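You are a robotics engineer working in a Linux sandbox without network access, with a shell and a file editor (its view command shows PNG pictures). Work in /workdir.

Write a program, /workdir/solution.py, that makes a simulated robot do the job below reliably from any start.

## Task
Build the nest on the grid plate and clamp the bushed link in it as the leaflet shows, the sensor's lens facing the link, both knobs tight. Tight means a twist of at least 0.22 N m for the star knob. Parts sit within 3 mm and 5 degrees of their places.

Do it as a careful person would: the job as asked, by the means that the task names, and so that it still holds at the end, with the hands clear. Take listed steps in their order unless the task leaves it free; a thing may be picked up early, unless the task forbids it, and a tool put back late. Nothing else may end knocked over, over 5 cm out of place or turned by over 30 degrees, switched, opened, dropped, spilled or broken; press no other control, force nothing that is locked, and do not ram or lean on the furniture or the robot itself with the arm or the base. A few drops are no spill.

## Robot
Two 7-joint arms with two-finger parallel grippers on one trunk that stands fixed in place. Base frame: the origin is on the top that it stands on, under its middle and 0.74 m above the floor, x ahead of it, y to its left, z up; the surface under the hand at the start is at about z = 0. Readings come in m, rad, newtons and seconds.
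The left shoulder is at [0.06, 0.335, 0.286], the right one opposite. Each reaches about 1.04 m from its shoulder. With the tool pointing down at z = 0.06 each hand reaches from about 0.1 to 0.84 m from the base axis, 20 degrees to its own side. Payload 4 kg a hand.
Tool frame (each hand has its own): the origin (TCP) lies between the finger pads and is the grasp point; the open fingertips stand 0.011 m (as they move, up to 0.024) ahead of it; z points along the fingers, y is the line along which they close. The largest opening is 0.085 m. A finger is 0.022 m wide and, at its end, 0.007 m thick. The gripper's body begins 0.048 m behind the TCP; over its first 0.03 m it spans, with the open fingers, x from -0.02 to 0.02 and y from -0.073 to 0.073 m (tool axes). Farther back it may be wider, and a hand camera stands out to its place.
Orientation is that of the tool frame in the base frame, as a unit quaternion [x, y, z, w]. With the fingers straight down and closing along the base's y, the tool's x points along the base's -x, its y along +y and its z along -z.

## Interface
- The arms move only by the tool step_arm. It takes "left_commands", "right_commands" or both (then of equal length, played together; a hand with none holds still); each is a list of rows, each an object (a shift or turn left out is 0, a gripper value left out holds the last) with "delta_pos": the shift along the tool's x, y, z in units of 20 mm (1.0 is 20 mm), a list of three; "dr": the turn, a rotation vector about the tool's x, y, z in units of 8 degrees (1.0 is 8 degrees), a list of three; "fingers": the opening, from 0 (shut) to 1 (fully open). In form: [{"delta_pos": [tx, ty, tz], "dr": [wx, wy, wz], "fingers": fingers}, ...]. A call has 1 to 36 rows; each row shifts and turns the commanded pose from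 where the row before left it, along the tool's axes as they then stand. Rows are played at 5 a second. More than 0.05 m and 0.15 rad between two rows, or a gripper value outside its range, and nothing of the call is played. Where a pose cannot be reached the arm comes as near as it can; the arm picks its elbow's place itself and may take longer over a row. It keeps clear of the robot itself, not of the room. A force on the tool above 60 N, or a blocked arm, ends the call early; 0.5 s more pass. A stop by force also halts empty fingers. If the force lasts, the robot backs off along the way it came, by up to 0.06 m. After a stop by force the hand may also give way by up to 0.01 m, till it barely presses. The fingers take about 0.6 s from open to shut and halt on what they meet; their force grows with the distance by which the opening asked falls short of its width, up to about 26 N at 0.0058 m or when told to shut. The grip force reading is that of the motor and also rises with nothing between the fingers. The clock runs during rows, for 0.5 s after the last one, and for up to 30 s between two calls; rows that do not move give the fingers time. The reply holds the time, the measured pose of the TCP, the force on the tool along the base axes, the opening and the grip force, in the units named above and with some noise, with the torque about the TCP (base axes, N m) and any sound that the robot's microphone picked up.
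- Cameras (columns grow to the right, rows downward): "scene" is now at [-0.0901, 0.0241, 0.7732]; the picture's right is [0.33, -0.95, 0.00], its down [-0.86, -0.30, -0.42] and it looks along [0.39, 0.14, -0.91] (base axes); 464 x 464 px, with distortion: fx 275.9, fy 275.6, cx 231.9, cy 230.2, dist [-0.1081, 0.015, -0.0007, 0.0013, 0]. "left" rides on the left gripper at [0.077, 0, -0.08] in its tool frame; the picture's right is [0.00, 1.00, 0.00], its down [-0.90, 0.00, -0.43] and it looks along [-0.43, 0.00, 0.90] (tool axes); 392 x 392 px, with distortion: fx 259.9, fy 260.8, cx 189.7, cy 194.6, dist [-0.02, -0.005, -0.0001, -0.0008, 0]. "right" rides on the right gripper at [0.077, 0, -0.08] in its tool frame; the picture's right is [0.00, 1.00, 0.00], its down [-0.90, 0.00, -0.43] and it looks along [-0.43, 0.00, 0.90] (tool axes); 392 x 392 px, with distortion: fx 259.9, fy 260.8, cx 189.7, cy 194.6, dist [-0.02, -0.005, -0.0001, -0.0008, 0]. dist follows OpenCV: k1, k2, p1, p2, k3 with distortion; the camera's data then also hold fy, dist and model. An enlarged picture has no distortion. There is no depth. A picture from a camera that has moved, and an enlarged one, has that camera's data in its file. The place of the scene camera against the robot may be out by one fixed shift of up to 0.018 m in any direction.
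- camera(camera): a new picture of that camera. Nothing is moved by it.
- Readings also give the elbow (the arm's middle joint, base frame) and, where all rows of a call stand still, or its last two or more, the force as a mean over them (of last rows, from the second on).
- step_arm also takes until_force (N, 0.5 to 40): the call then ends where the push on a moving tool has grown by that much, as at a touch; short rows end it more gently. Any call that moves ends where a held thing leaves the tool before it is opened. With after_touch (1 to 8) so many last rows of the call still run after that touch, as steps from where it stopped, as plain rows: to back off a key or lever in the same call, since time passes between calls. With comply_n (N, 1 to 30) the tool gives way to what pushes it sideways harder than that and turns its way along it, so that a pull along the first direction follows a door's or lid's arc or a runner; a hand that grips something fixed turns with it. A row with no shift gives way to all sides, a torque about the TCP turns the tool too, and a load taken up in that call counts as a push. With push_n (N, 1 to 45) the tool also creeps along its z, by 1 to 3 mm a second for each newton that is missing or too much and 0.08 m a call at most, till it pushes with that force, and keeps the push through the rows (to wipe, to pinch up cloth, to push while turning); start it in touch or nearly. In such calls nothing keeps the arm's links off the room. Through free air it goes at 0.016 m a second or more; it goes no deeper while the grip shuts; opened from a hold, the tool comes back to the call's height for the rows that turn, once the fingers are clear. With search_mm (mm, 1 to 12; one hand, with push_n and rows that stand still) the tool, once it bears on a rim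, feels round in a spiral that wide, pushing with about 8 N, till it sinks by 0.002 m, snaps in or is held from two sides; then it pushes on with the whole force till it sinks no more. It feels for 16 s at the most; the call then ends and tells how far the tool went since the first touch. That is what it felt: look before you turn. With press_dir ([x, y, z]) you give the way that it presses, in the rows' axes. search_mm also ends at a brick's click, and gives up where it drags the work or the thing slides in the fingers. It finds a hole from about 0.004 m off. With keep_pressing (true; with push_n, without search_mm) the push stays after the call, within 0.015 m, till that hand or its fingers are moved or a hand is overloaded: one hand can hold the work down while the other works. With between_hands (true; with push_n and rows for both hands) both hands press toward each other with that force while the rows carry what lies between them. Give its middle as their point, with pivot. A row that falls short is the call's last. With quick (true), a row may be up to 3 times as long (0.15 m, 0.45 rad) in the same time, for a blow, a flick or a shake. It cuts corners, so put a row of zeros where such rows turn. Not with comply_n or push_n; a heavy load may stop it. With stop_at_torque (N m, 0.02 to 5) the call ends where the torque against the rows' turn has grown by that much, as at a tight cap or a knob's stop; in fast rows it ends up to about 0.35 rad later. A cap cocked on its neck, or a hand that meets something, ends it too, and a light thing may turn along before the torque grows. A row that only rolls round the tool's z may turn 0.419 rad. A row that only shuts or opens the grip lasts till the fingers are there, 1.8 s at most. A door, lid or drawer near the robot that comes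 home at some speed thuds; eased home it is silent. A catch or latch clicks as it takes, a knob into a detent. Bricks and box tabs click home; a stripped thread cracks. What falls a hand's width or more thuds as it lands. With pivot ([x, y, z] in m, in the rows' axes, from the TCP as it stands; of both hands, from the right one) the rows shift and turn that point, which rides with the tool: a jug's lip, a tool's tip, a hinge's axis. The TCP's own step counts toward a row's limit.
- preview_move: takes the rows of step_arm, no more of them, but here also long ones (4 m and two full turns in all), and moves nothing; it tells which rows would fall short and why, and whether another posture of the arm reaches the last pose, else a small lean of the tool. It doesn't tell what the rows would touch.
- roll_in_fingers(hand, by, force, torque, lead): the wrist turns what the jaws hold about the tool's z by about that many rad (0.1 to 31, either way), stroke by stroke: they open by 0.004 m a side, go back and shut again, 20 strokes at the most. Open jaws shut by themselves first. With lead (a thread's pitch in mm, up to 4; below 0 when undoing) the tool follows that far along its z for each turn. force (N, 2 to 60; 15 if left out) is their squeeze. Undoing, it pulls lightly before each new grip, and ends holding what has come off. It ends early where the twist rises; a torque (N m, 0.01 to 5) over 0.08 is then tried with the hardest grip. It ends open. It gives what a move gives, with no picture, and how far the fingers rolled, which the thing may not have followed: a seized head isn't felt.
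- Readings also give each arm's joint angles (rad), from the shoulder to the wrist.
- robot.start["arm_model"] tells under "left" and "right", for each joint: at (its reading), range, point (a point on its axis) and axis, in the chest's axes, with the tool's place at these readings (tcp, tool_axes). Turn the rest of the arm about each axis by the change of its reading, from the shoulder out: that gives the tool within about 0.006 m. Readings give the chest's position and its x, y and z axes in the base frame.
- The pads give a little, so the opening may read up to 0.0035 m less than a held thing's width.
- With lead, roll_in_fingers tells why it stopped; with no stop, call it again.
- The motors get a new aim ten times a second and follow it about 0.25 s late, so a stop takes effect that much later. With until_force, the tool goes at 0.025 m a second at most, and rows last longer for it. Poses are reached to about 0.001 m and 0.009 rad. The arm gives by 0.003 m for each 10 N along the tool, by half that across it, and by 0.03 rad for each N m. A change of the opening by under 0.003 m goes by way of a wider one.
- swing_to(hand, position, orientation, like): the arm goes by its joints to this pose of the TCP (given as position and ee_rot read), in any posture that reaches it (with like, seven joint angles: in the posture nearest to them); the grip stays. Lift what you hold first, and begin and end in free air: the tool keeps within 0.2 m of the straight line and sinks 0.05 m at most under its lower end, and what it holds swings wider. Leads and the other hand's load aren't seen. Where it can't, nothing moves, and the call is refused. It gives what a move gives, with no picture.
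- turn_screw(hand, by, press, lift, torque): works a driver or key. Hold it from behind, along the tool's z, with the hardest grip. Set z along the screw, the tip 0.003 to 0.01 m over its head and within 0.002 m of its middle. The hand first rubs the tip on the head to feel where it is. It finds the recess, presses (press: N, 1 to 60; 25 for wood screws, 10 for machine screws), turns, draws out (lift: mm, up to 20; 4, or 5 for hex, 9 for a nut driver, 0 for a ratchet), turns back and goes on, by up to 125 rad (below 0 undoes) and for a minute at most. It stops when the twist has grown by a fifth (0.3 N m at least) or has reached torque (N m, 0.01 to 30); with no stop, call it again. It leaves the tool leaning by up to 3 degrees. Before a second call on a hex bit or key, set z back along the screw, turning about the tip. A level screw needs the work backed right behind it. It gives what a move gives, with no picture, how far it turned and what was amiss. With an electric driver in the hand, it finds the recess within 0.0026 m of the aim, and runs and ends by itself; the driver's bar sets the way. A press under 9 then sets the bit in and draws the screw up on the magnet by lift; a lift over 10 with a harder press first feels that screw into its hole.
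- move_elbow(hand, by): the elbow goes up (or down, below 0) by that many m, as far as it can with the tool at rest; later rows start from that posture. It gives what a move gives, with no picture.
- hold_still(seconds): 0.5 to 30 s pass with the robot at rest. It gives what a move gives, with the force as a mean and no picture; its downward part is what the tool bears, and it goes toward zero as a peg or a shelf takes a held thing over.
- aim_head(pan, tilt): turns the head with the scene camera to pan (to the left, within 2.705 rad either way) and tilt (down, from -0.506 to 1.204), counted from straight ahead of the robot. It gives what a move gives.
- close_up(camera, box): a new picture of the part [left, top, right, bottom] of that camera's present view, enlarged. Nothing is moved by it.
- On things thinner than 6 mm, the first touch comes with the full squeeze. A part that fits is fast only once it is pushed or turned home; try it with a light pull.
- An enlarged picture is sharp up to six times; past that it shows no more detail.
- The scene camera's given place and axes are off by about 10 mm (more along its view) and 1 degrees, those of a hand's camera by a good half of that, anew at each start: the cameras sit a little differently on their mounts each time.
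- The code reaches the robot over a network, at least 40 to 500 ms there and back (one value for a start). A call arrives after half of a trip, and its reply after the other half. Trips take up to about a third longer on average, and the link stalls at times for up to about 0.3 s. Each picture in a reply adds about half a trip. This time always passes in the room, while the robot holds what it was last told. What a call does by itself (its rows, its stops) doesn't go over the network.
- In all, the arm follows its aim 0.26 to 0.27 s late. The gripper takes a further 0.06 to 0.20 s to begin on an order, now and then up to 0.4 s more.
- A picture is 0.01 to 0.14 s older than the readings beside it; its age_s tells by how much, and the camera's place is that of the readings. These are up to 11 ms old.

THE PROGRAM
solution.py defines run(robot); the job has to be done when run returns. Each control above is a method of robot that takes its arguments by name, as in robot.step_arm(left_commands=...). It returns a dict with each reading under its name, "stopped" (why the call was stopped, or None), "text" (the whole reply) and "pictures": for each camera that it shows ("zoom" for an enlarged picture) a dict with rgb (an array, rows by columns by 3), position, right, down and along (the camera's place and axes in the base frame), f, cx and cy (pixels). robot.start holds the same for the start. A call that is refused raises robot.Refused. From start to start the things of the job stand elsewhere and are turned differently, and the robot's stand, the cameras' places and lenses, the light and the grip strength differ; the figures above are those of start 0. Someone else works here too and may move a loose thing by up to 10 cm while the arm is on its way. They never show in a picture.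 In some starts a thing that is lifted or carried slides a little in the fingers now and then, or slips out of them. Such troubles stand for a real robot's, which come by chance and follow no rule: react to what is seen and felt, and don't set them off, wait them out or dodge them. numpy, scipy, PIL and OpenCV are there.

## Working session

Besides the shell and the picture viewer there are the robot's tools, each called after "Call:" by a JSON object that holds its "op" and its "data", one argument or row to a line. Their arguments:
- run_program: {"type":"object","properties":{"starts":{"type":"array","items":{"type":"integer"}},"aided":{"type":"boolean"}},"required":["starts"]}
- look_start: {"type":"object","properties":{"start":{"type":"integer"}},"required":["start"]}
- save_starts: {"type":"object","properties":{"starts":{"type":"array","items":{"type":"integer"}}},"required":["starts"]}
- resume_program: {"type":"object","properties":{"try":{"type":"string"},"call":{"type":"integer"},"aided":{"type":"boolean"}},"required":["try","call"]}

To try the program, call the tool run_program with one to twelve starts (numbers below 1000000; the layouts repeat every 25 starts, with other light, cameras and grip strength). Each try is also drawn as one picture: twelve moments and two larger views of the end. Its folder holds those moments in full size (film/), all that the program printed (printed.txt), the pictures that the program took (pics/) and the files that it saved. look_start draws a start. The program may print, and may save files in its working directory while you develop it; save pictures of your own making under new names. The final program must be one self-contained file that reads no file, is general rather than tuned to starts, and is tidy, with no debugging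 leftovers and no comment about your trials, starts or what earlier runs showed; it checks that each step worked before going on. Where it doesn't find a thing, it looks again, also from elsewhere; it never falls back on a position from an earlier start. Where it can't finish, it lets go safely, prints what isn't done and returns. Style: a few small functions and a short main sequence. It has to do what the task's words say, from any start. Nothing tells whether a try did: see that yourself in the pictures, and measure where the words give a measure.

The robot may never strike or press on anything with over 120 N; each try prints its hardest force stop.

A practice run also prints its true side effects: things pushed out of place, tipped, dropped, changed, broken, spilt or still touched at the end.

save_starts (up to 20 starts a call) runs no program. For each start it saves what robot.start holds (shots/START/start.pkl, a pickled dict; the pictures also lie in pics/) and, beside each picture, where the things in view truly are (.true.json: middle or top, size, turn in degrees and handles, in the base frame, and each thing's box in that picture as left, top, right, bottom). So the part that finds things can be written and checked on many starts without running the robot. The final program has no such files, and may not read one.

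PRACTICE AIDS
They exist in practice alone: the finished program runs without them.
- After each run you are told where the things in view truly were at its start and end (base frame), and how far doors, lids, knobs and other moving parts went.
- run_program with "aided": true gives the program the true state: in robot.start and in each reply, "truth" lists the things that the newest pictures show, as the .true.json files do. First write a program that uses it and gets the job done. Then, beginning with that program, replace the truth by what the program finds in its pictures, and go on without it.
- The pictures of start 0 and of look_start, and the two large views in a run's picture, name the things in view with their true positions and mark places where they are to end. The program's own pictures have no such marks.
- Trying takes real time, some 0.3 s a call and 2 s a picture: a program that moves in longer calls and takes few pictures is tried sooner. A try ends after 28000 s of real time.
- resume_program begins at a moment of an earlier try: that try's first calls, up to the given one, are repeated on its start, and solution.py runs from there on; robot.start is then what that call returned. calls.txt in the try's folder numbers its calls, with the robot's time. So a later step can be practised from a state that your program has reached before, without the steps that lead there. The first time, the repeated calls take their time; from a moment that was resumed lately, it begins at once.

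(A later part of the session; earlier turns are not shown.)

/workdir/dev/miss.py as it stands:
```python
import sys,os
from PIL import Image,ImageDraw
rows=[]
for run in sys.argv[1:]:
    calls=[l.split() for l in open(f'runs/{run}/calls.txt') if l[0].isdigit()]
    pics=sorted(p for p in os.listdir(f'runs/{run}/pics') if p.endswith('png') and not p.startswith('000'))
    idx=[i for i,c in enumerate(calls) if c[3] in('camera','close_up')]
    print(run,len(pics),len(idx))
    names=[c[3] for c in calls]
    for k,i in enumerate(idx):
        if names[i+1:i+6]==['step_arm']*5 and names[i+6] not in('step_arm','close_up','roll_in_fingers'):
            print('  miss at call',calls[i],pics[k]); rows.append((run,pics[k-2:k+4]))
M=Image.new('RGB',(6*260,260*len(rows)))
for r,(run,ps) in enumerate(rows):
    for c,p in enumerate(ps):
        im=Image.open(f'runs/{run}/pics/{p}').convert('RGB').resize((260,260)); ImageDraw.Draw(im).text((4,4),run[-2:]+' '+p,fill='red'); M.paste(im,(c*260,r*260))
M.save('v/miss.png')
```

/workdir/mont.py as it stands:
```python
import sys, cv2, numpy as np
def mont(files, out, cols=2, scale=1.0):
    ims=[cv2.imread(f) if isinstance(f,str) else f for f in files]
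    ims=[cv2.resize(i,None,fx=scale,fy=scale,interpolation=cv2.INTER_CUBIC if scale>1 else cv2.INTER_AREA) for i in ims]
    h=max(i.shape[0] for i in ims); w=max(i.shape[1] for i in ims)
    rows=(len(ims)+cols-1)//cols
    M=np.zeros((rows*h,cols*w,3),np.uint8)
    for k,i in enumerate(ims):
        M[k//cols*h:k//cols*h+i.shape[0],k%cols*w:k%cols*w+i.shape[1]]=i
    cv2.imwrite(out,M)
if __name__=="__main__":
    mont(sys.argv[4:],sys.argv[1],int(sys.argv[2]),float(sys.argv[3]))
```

View /workdir/v/w97.png

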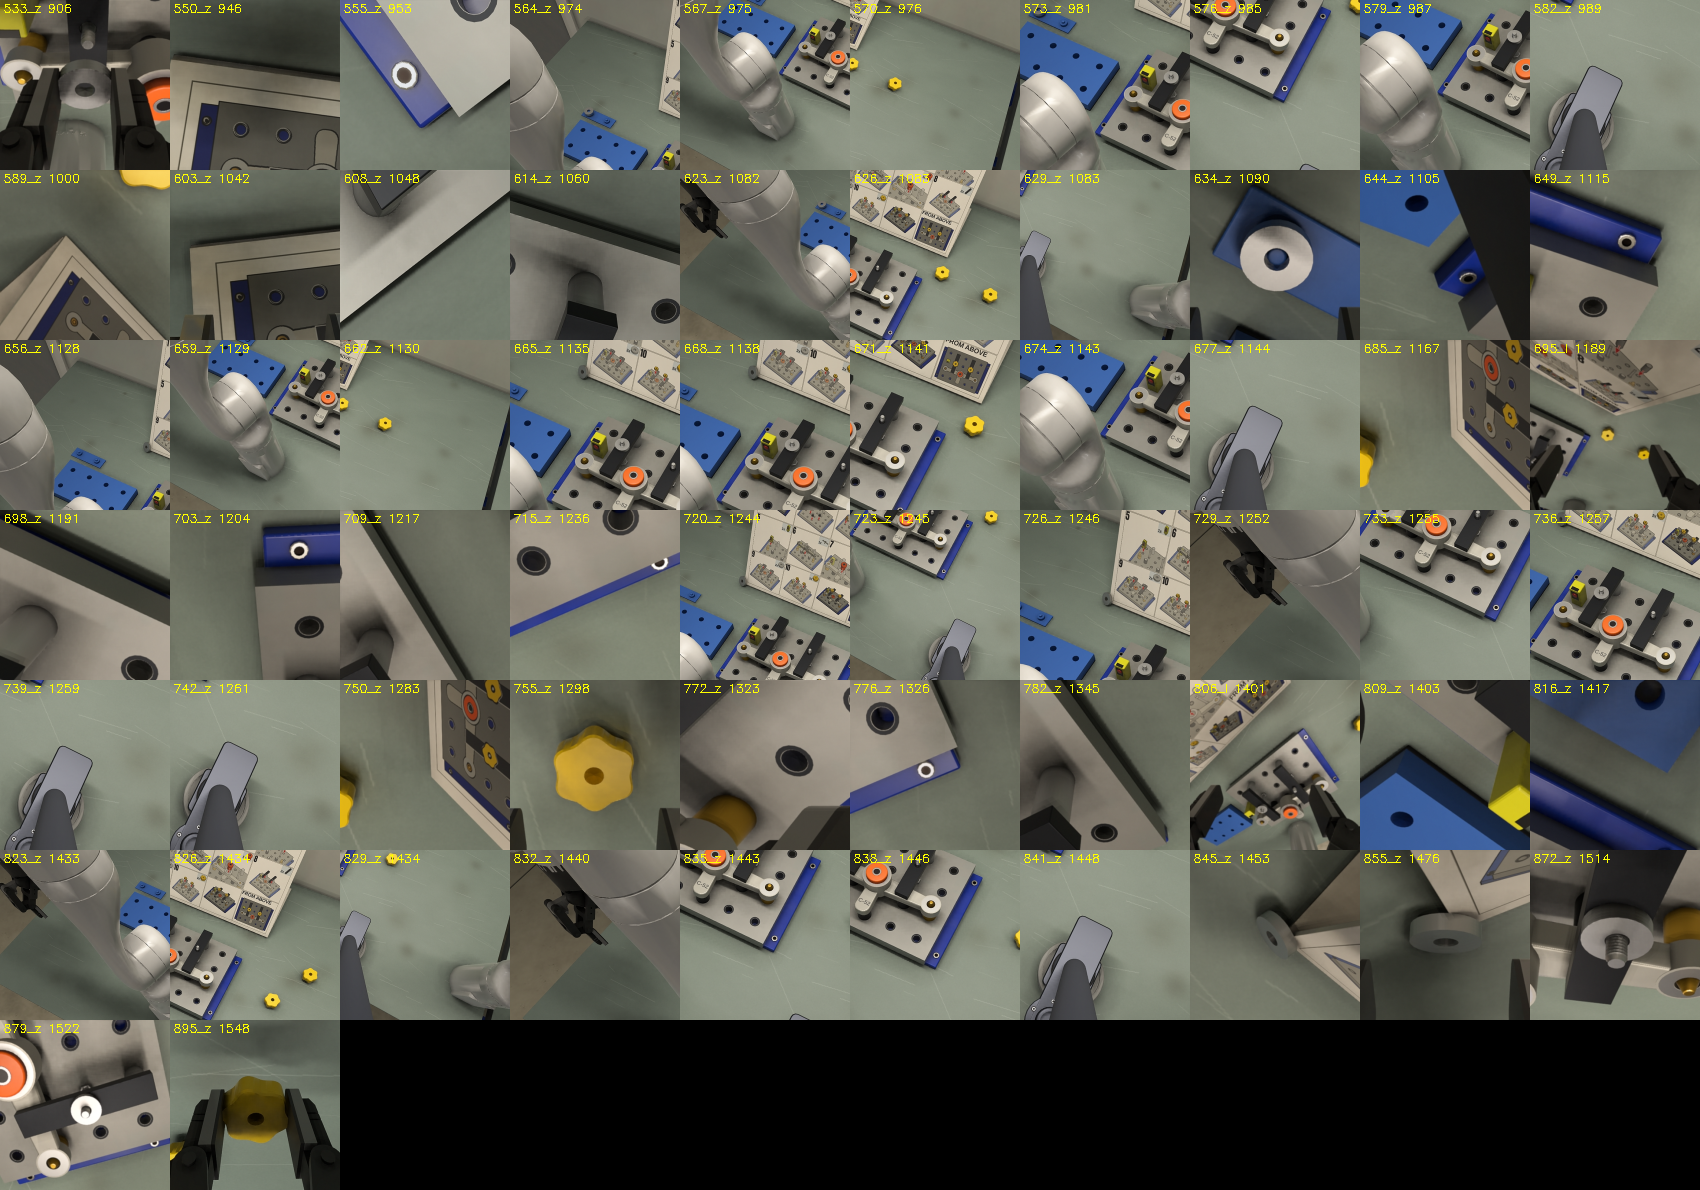

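```bash
cd /workdir && python3 dev/miss.py 047_start92 047_start95 048_start98 048_start99 048_start102 && python3 - <<'E'
import cv2,glob
from mont import mont
ims=[]
for r in sorted(glob.glob('runs/047_*')+glob.glob('runs/048_*'),key=lambda r:int(r.split('start')[1])):
    im=cv2.imread(sorted(glob.glob(r+'/film/11_*.png'))[0]); h=im.shape[0]
    im=cv2.resize(im[int(.25*h):int(.75*h),int(.25*h):int(.75*h)],(390,390),interpolation=cv2.INTER_CUBIC); cv2.putText(im,r.split('_')[1],(3,16),0,0.6,(0,255,255),1); ims.append(im)
mont(ims,'v/ends047.png',4)
E
for w in "slipped out" "did not close" "is not where"; do echo "$w: $(cat runs/04[78]_*/printed.txt | grep -c "$w") in $(grep -l "$w" runs/04[78]_*/printed.txt | wc -l) tries"; done; cat runs/04[78]_*/printed.txt | grep -o "twist of [0-9.]*" | sort | sed -n '1p;$p'; cmp solution.py /tmp/final_047.py && cmp solution.py runs/048_start103/solution.py && echo "final file is the tested one"
```

```text
047_start92 305 305
  miss at call ['747', '1432.0', 's', 'close_up'] 814_zoom.png
047_start95 150 150
  miss at call ['300', '653.8', 's', 'close_up'] 349_zoom.png
048_start98 160 160
  miss at call ['103', '224.1', 's', 'close_up'] 129_zoom.png
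048_start99 166 166
048_start102 134 134
  miss at call ['310', '552.5', 's', 'close_up'] 352_zoom.png
slipped out: 11 in 6 tries
did not close: 5 in 5 tries
is not where: 6 in 3 tries
twist of 0.53
twist of 0.66
final file is the tested one
```

View /workdir/v/miss.png

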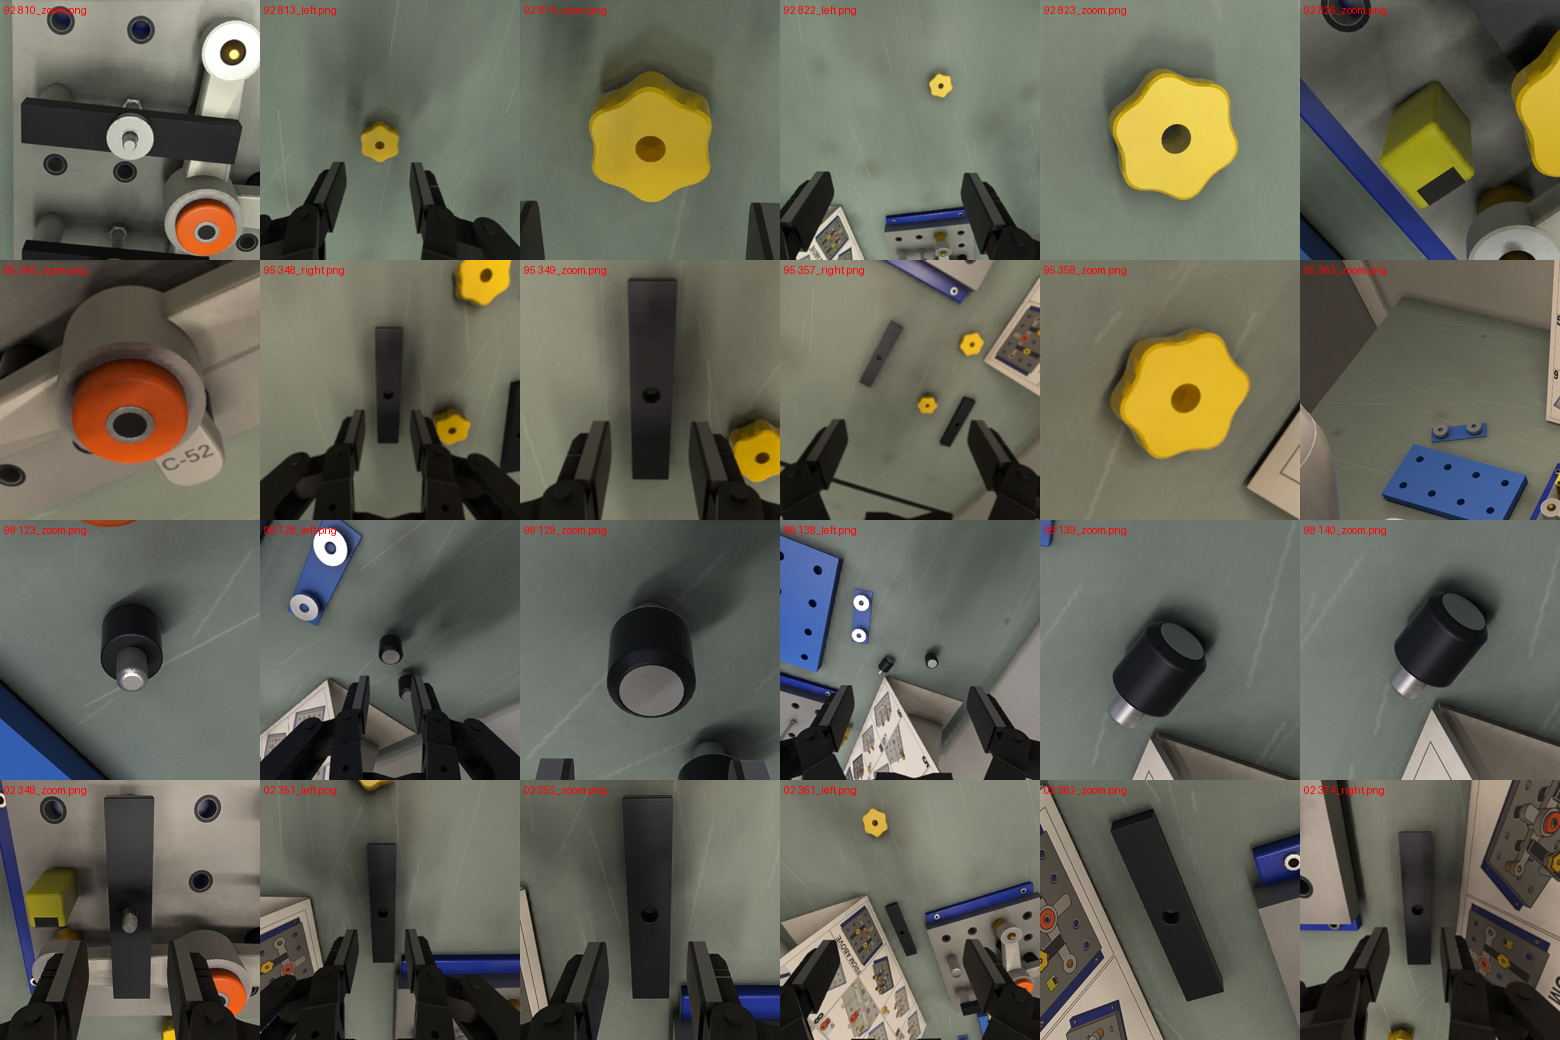

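View /workdir/v/ends047.png

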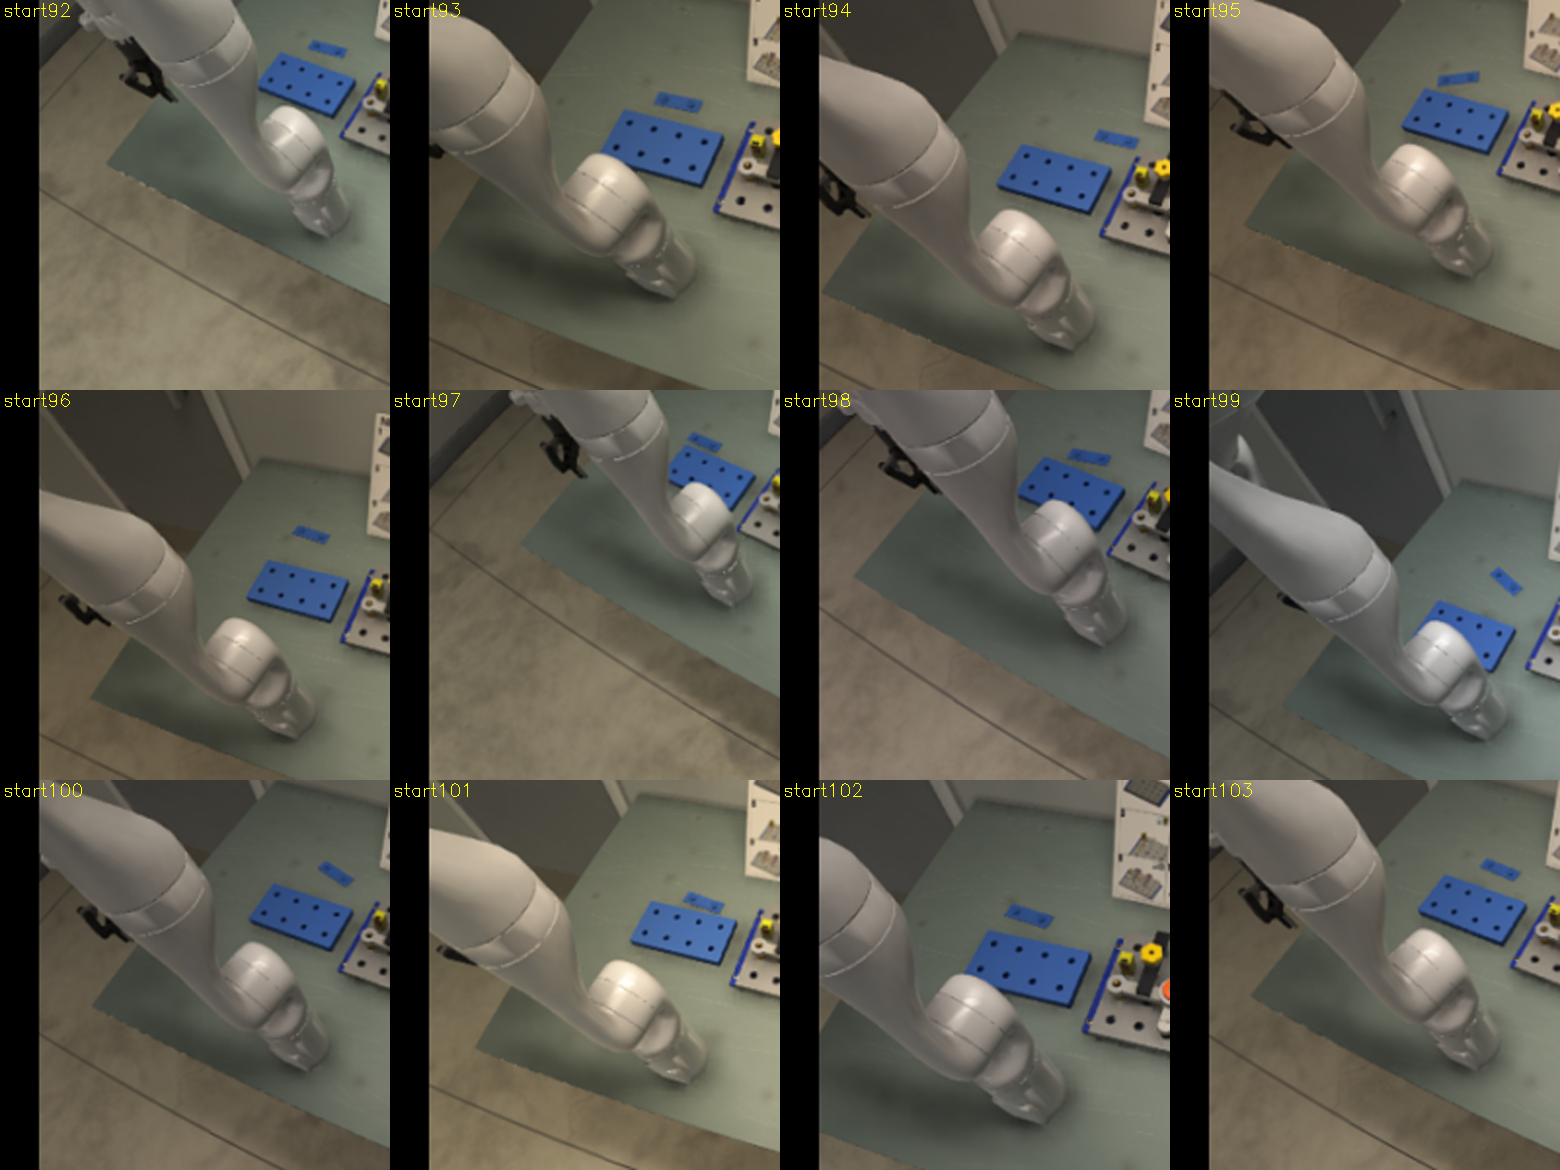

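```bash
cd /workdir && cmp solution.py /tmp/final_047.py && echo same && python -m py_compile solution.py && wc -l solution.py && grep -nE "open\(|pickle|truth|imwrite|\.save\(|np\.load|import os" solution.py; ls; ls -d */ | head -30; ls -d */*047* */*048* 2>/dev/null | head -40
```

```text
same
2182 solution.py
__pycache__
cal0.py
dev
lay.py
mk.sh
mk2.sh
mont.py
pics
runs
shots
showlog.py
solution.py
src
start0
v
__pycache__/
dev/
pics/
runs/
shots/
src/
start0/
v/
runs/047_start92
runs/047_start93
runs/047_start94
runs/047_start95
runs/047_start96
runs/047_start97
runs/048_start100
runs/048_start101
runs/048_start102
runs/048_start103
runs/048_start98
runs/048_start99
v/ends047.png
```

```bash
cd /workdir && ls runs/047_start92 runs/047_start92/film && python -c "
from PIL import Image; import glob
for f in sorted(glob.glob('runs/047_start92/*.png')+glob.glob('runs/047_start92/*.jpg')+glob.glob('runs/047_start92/film/*')): print(f, Image.open(f).size)"
```

```text
runs/047_start92:
calls.txt
film
film.png
pics
printed.txt
solution.py

runs/047_start92/film:
00_0s.png
01_52s.png
02_93s.png
03_152s.png
04_240s.png
05_378s.png
06_521s.png
07_715s.png
08_885s.png
09_1090s.png
10_1386s.png
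11_1706s.png
runs/047_start92/film.png (1280, 1000)
runs/047_start92/film/00_0s.png (640, 400)
runs/047_start92/film/01_52s.png (640, 400)
runs/047_start92/film/02_93s.png (640, 400)
runs/047_start92/film/03_152s.png (640, 400)
runs/047_start92/film/04_240s.png (640, 400)
runs/047_start92/film/05_378s.png (640, 400)
runs/047_start92/film/06_521s.png (640, 400)
runs/047_start92/film/07_715s.png (640, 400)
runs/047_start92/film/08_885s.png (640, 400)
runs/047_start92/film/09_1090s.png (640, 400)
runs/047_start92/film/10_1386s.png (640, 400)
runs/047_start92/film/11_1706s.png (640, 400)
```

View /workdir/runs/047_start92/film.png

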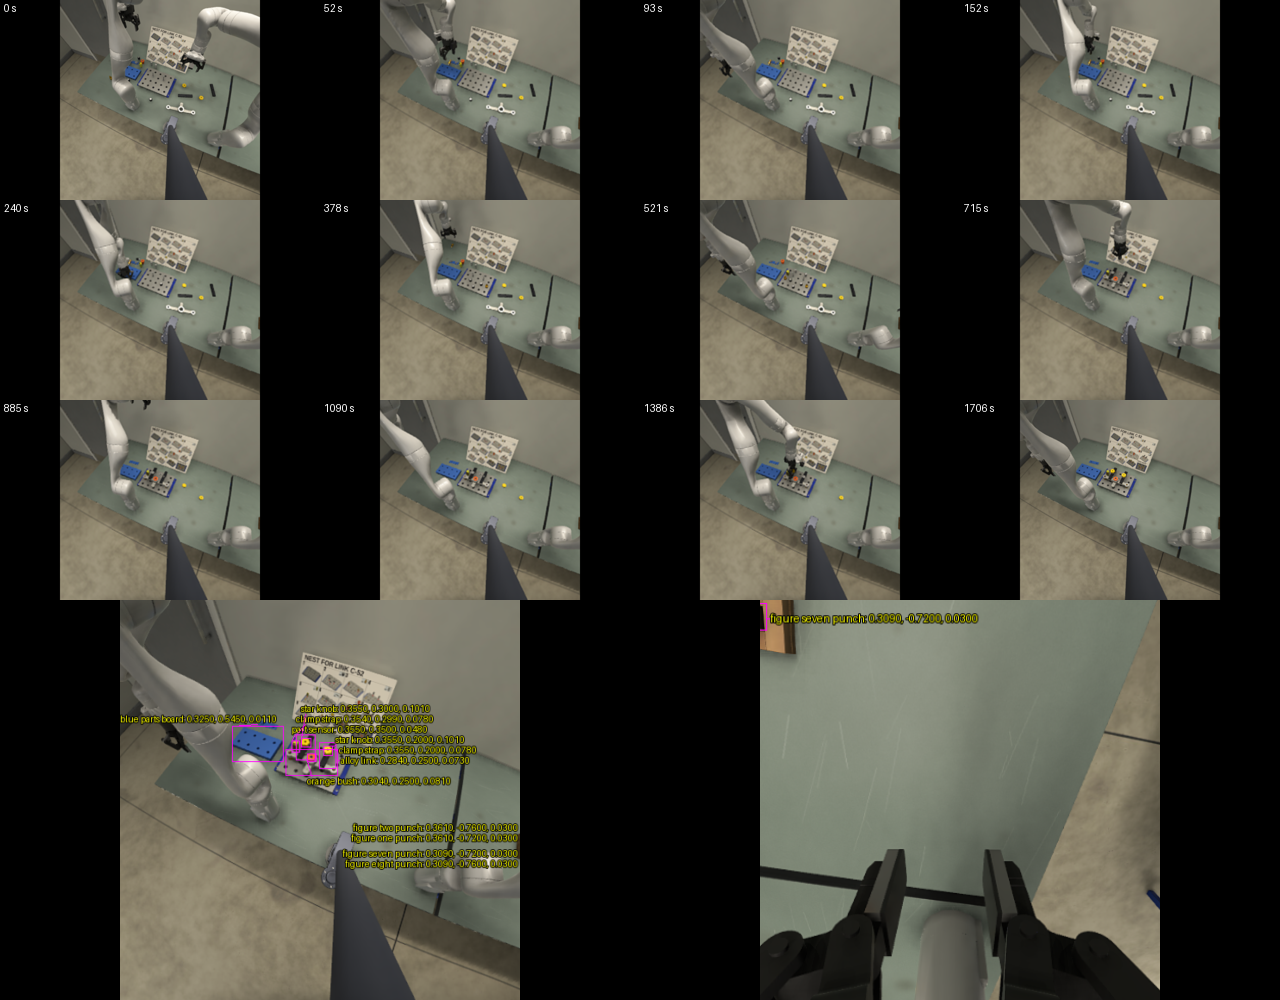

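```bash
cd /workdir && for d in runs/047_* runs/048_*; do cmp -s solution.py $d/solution.py && echo -n "$d same | " || echo -n "$d DIFFERS | "; tail -n 1 $d/printed.txt; done
```

```text
runs/047_start92 same | The nest is built and both knobs are tight.
runs/047_start93 same | The nest is built and both knobs are tight.
runs/047_start94 same | The nest is built and both knobs are tight.
runs/047_start95 same | The nest is built and both knobs are tight.
runs/047_start96 same | The nest is built and both knobs are tight.
runs/047_start97 same | The nest is built and both knobs are tight.
runs/048_start100 same | The nest is built and both knobs are tight.
runs/048_start101 same | The nest is built and both knobs are tight.
runs/048_start102 same | The nest is built and both knobs are tight.
runs/048_start103 same | The nest is built and both knobs are tight.
runs/048_start98 same | The nest is built and both knobs are tight.
runs/048_start99 same | The nest is built and both knobs are tight.
```

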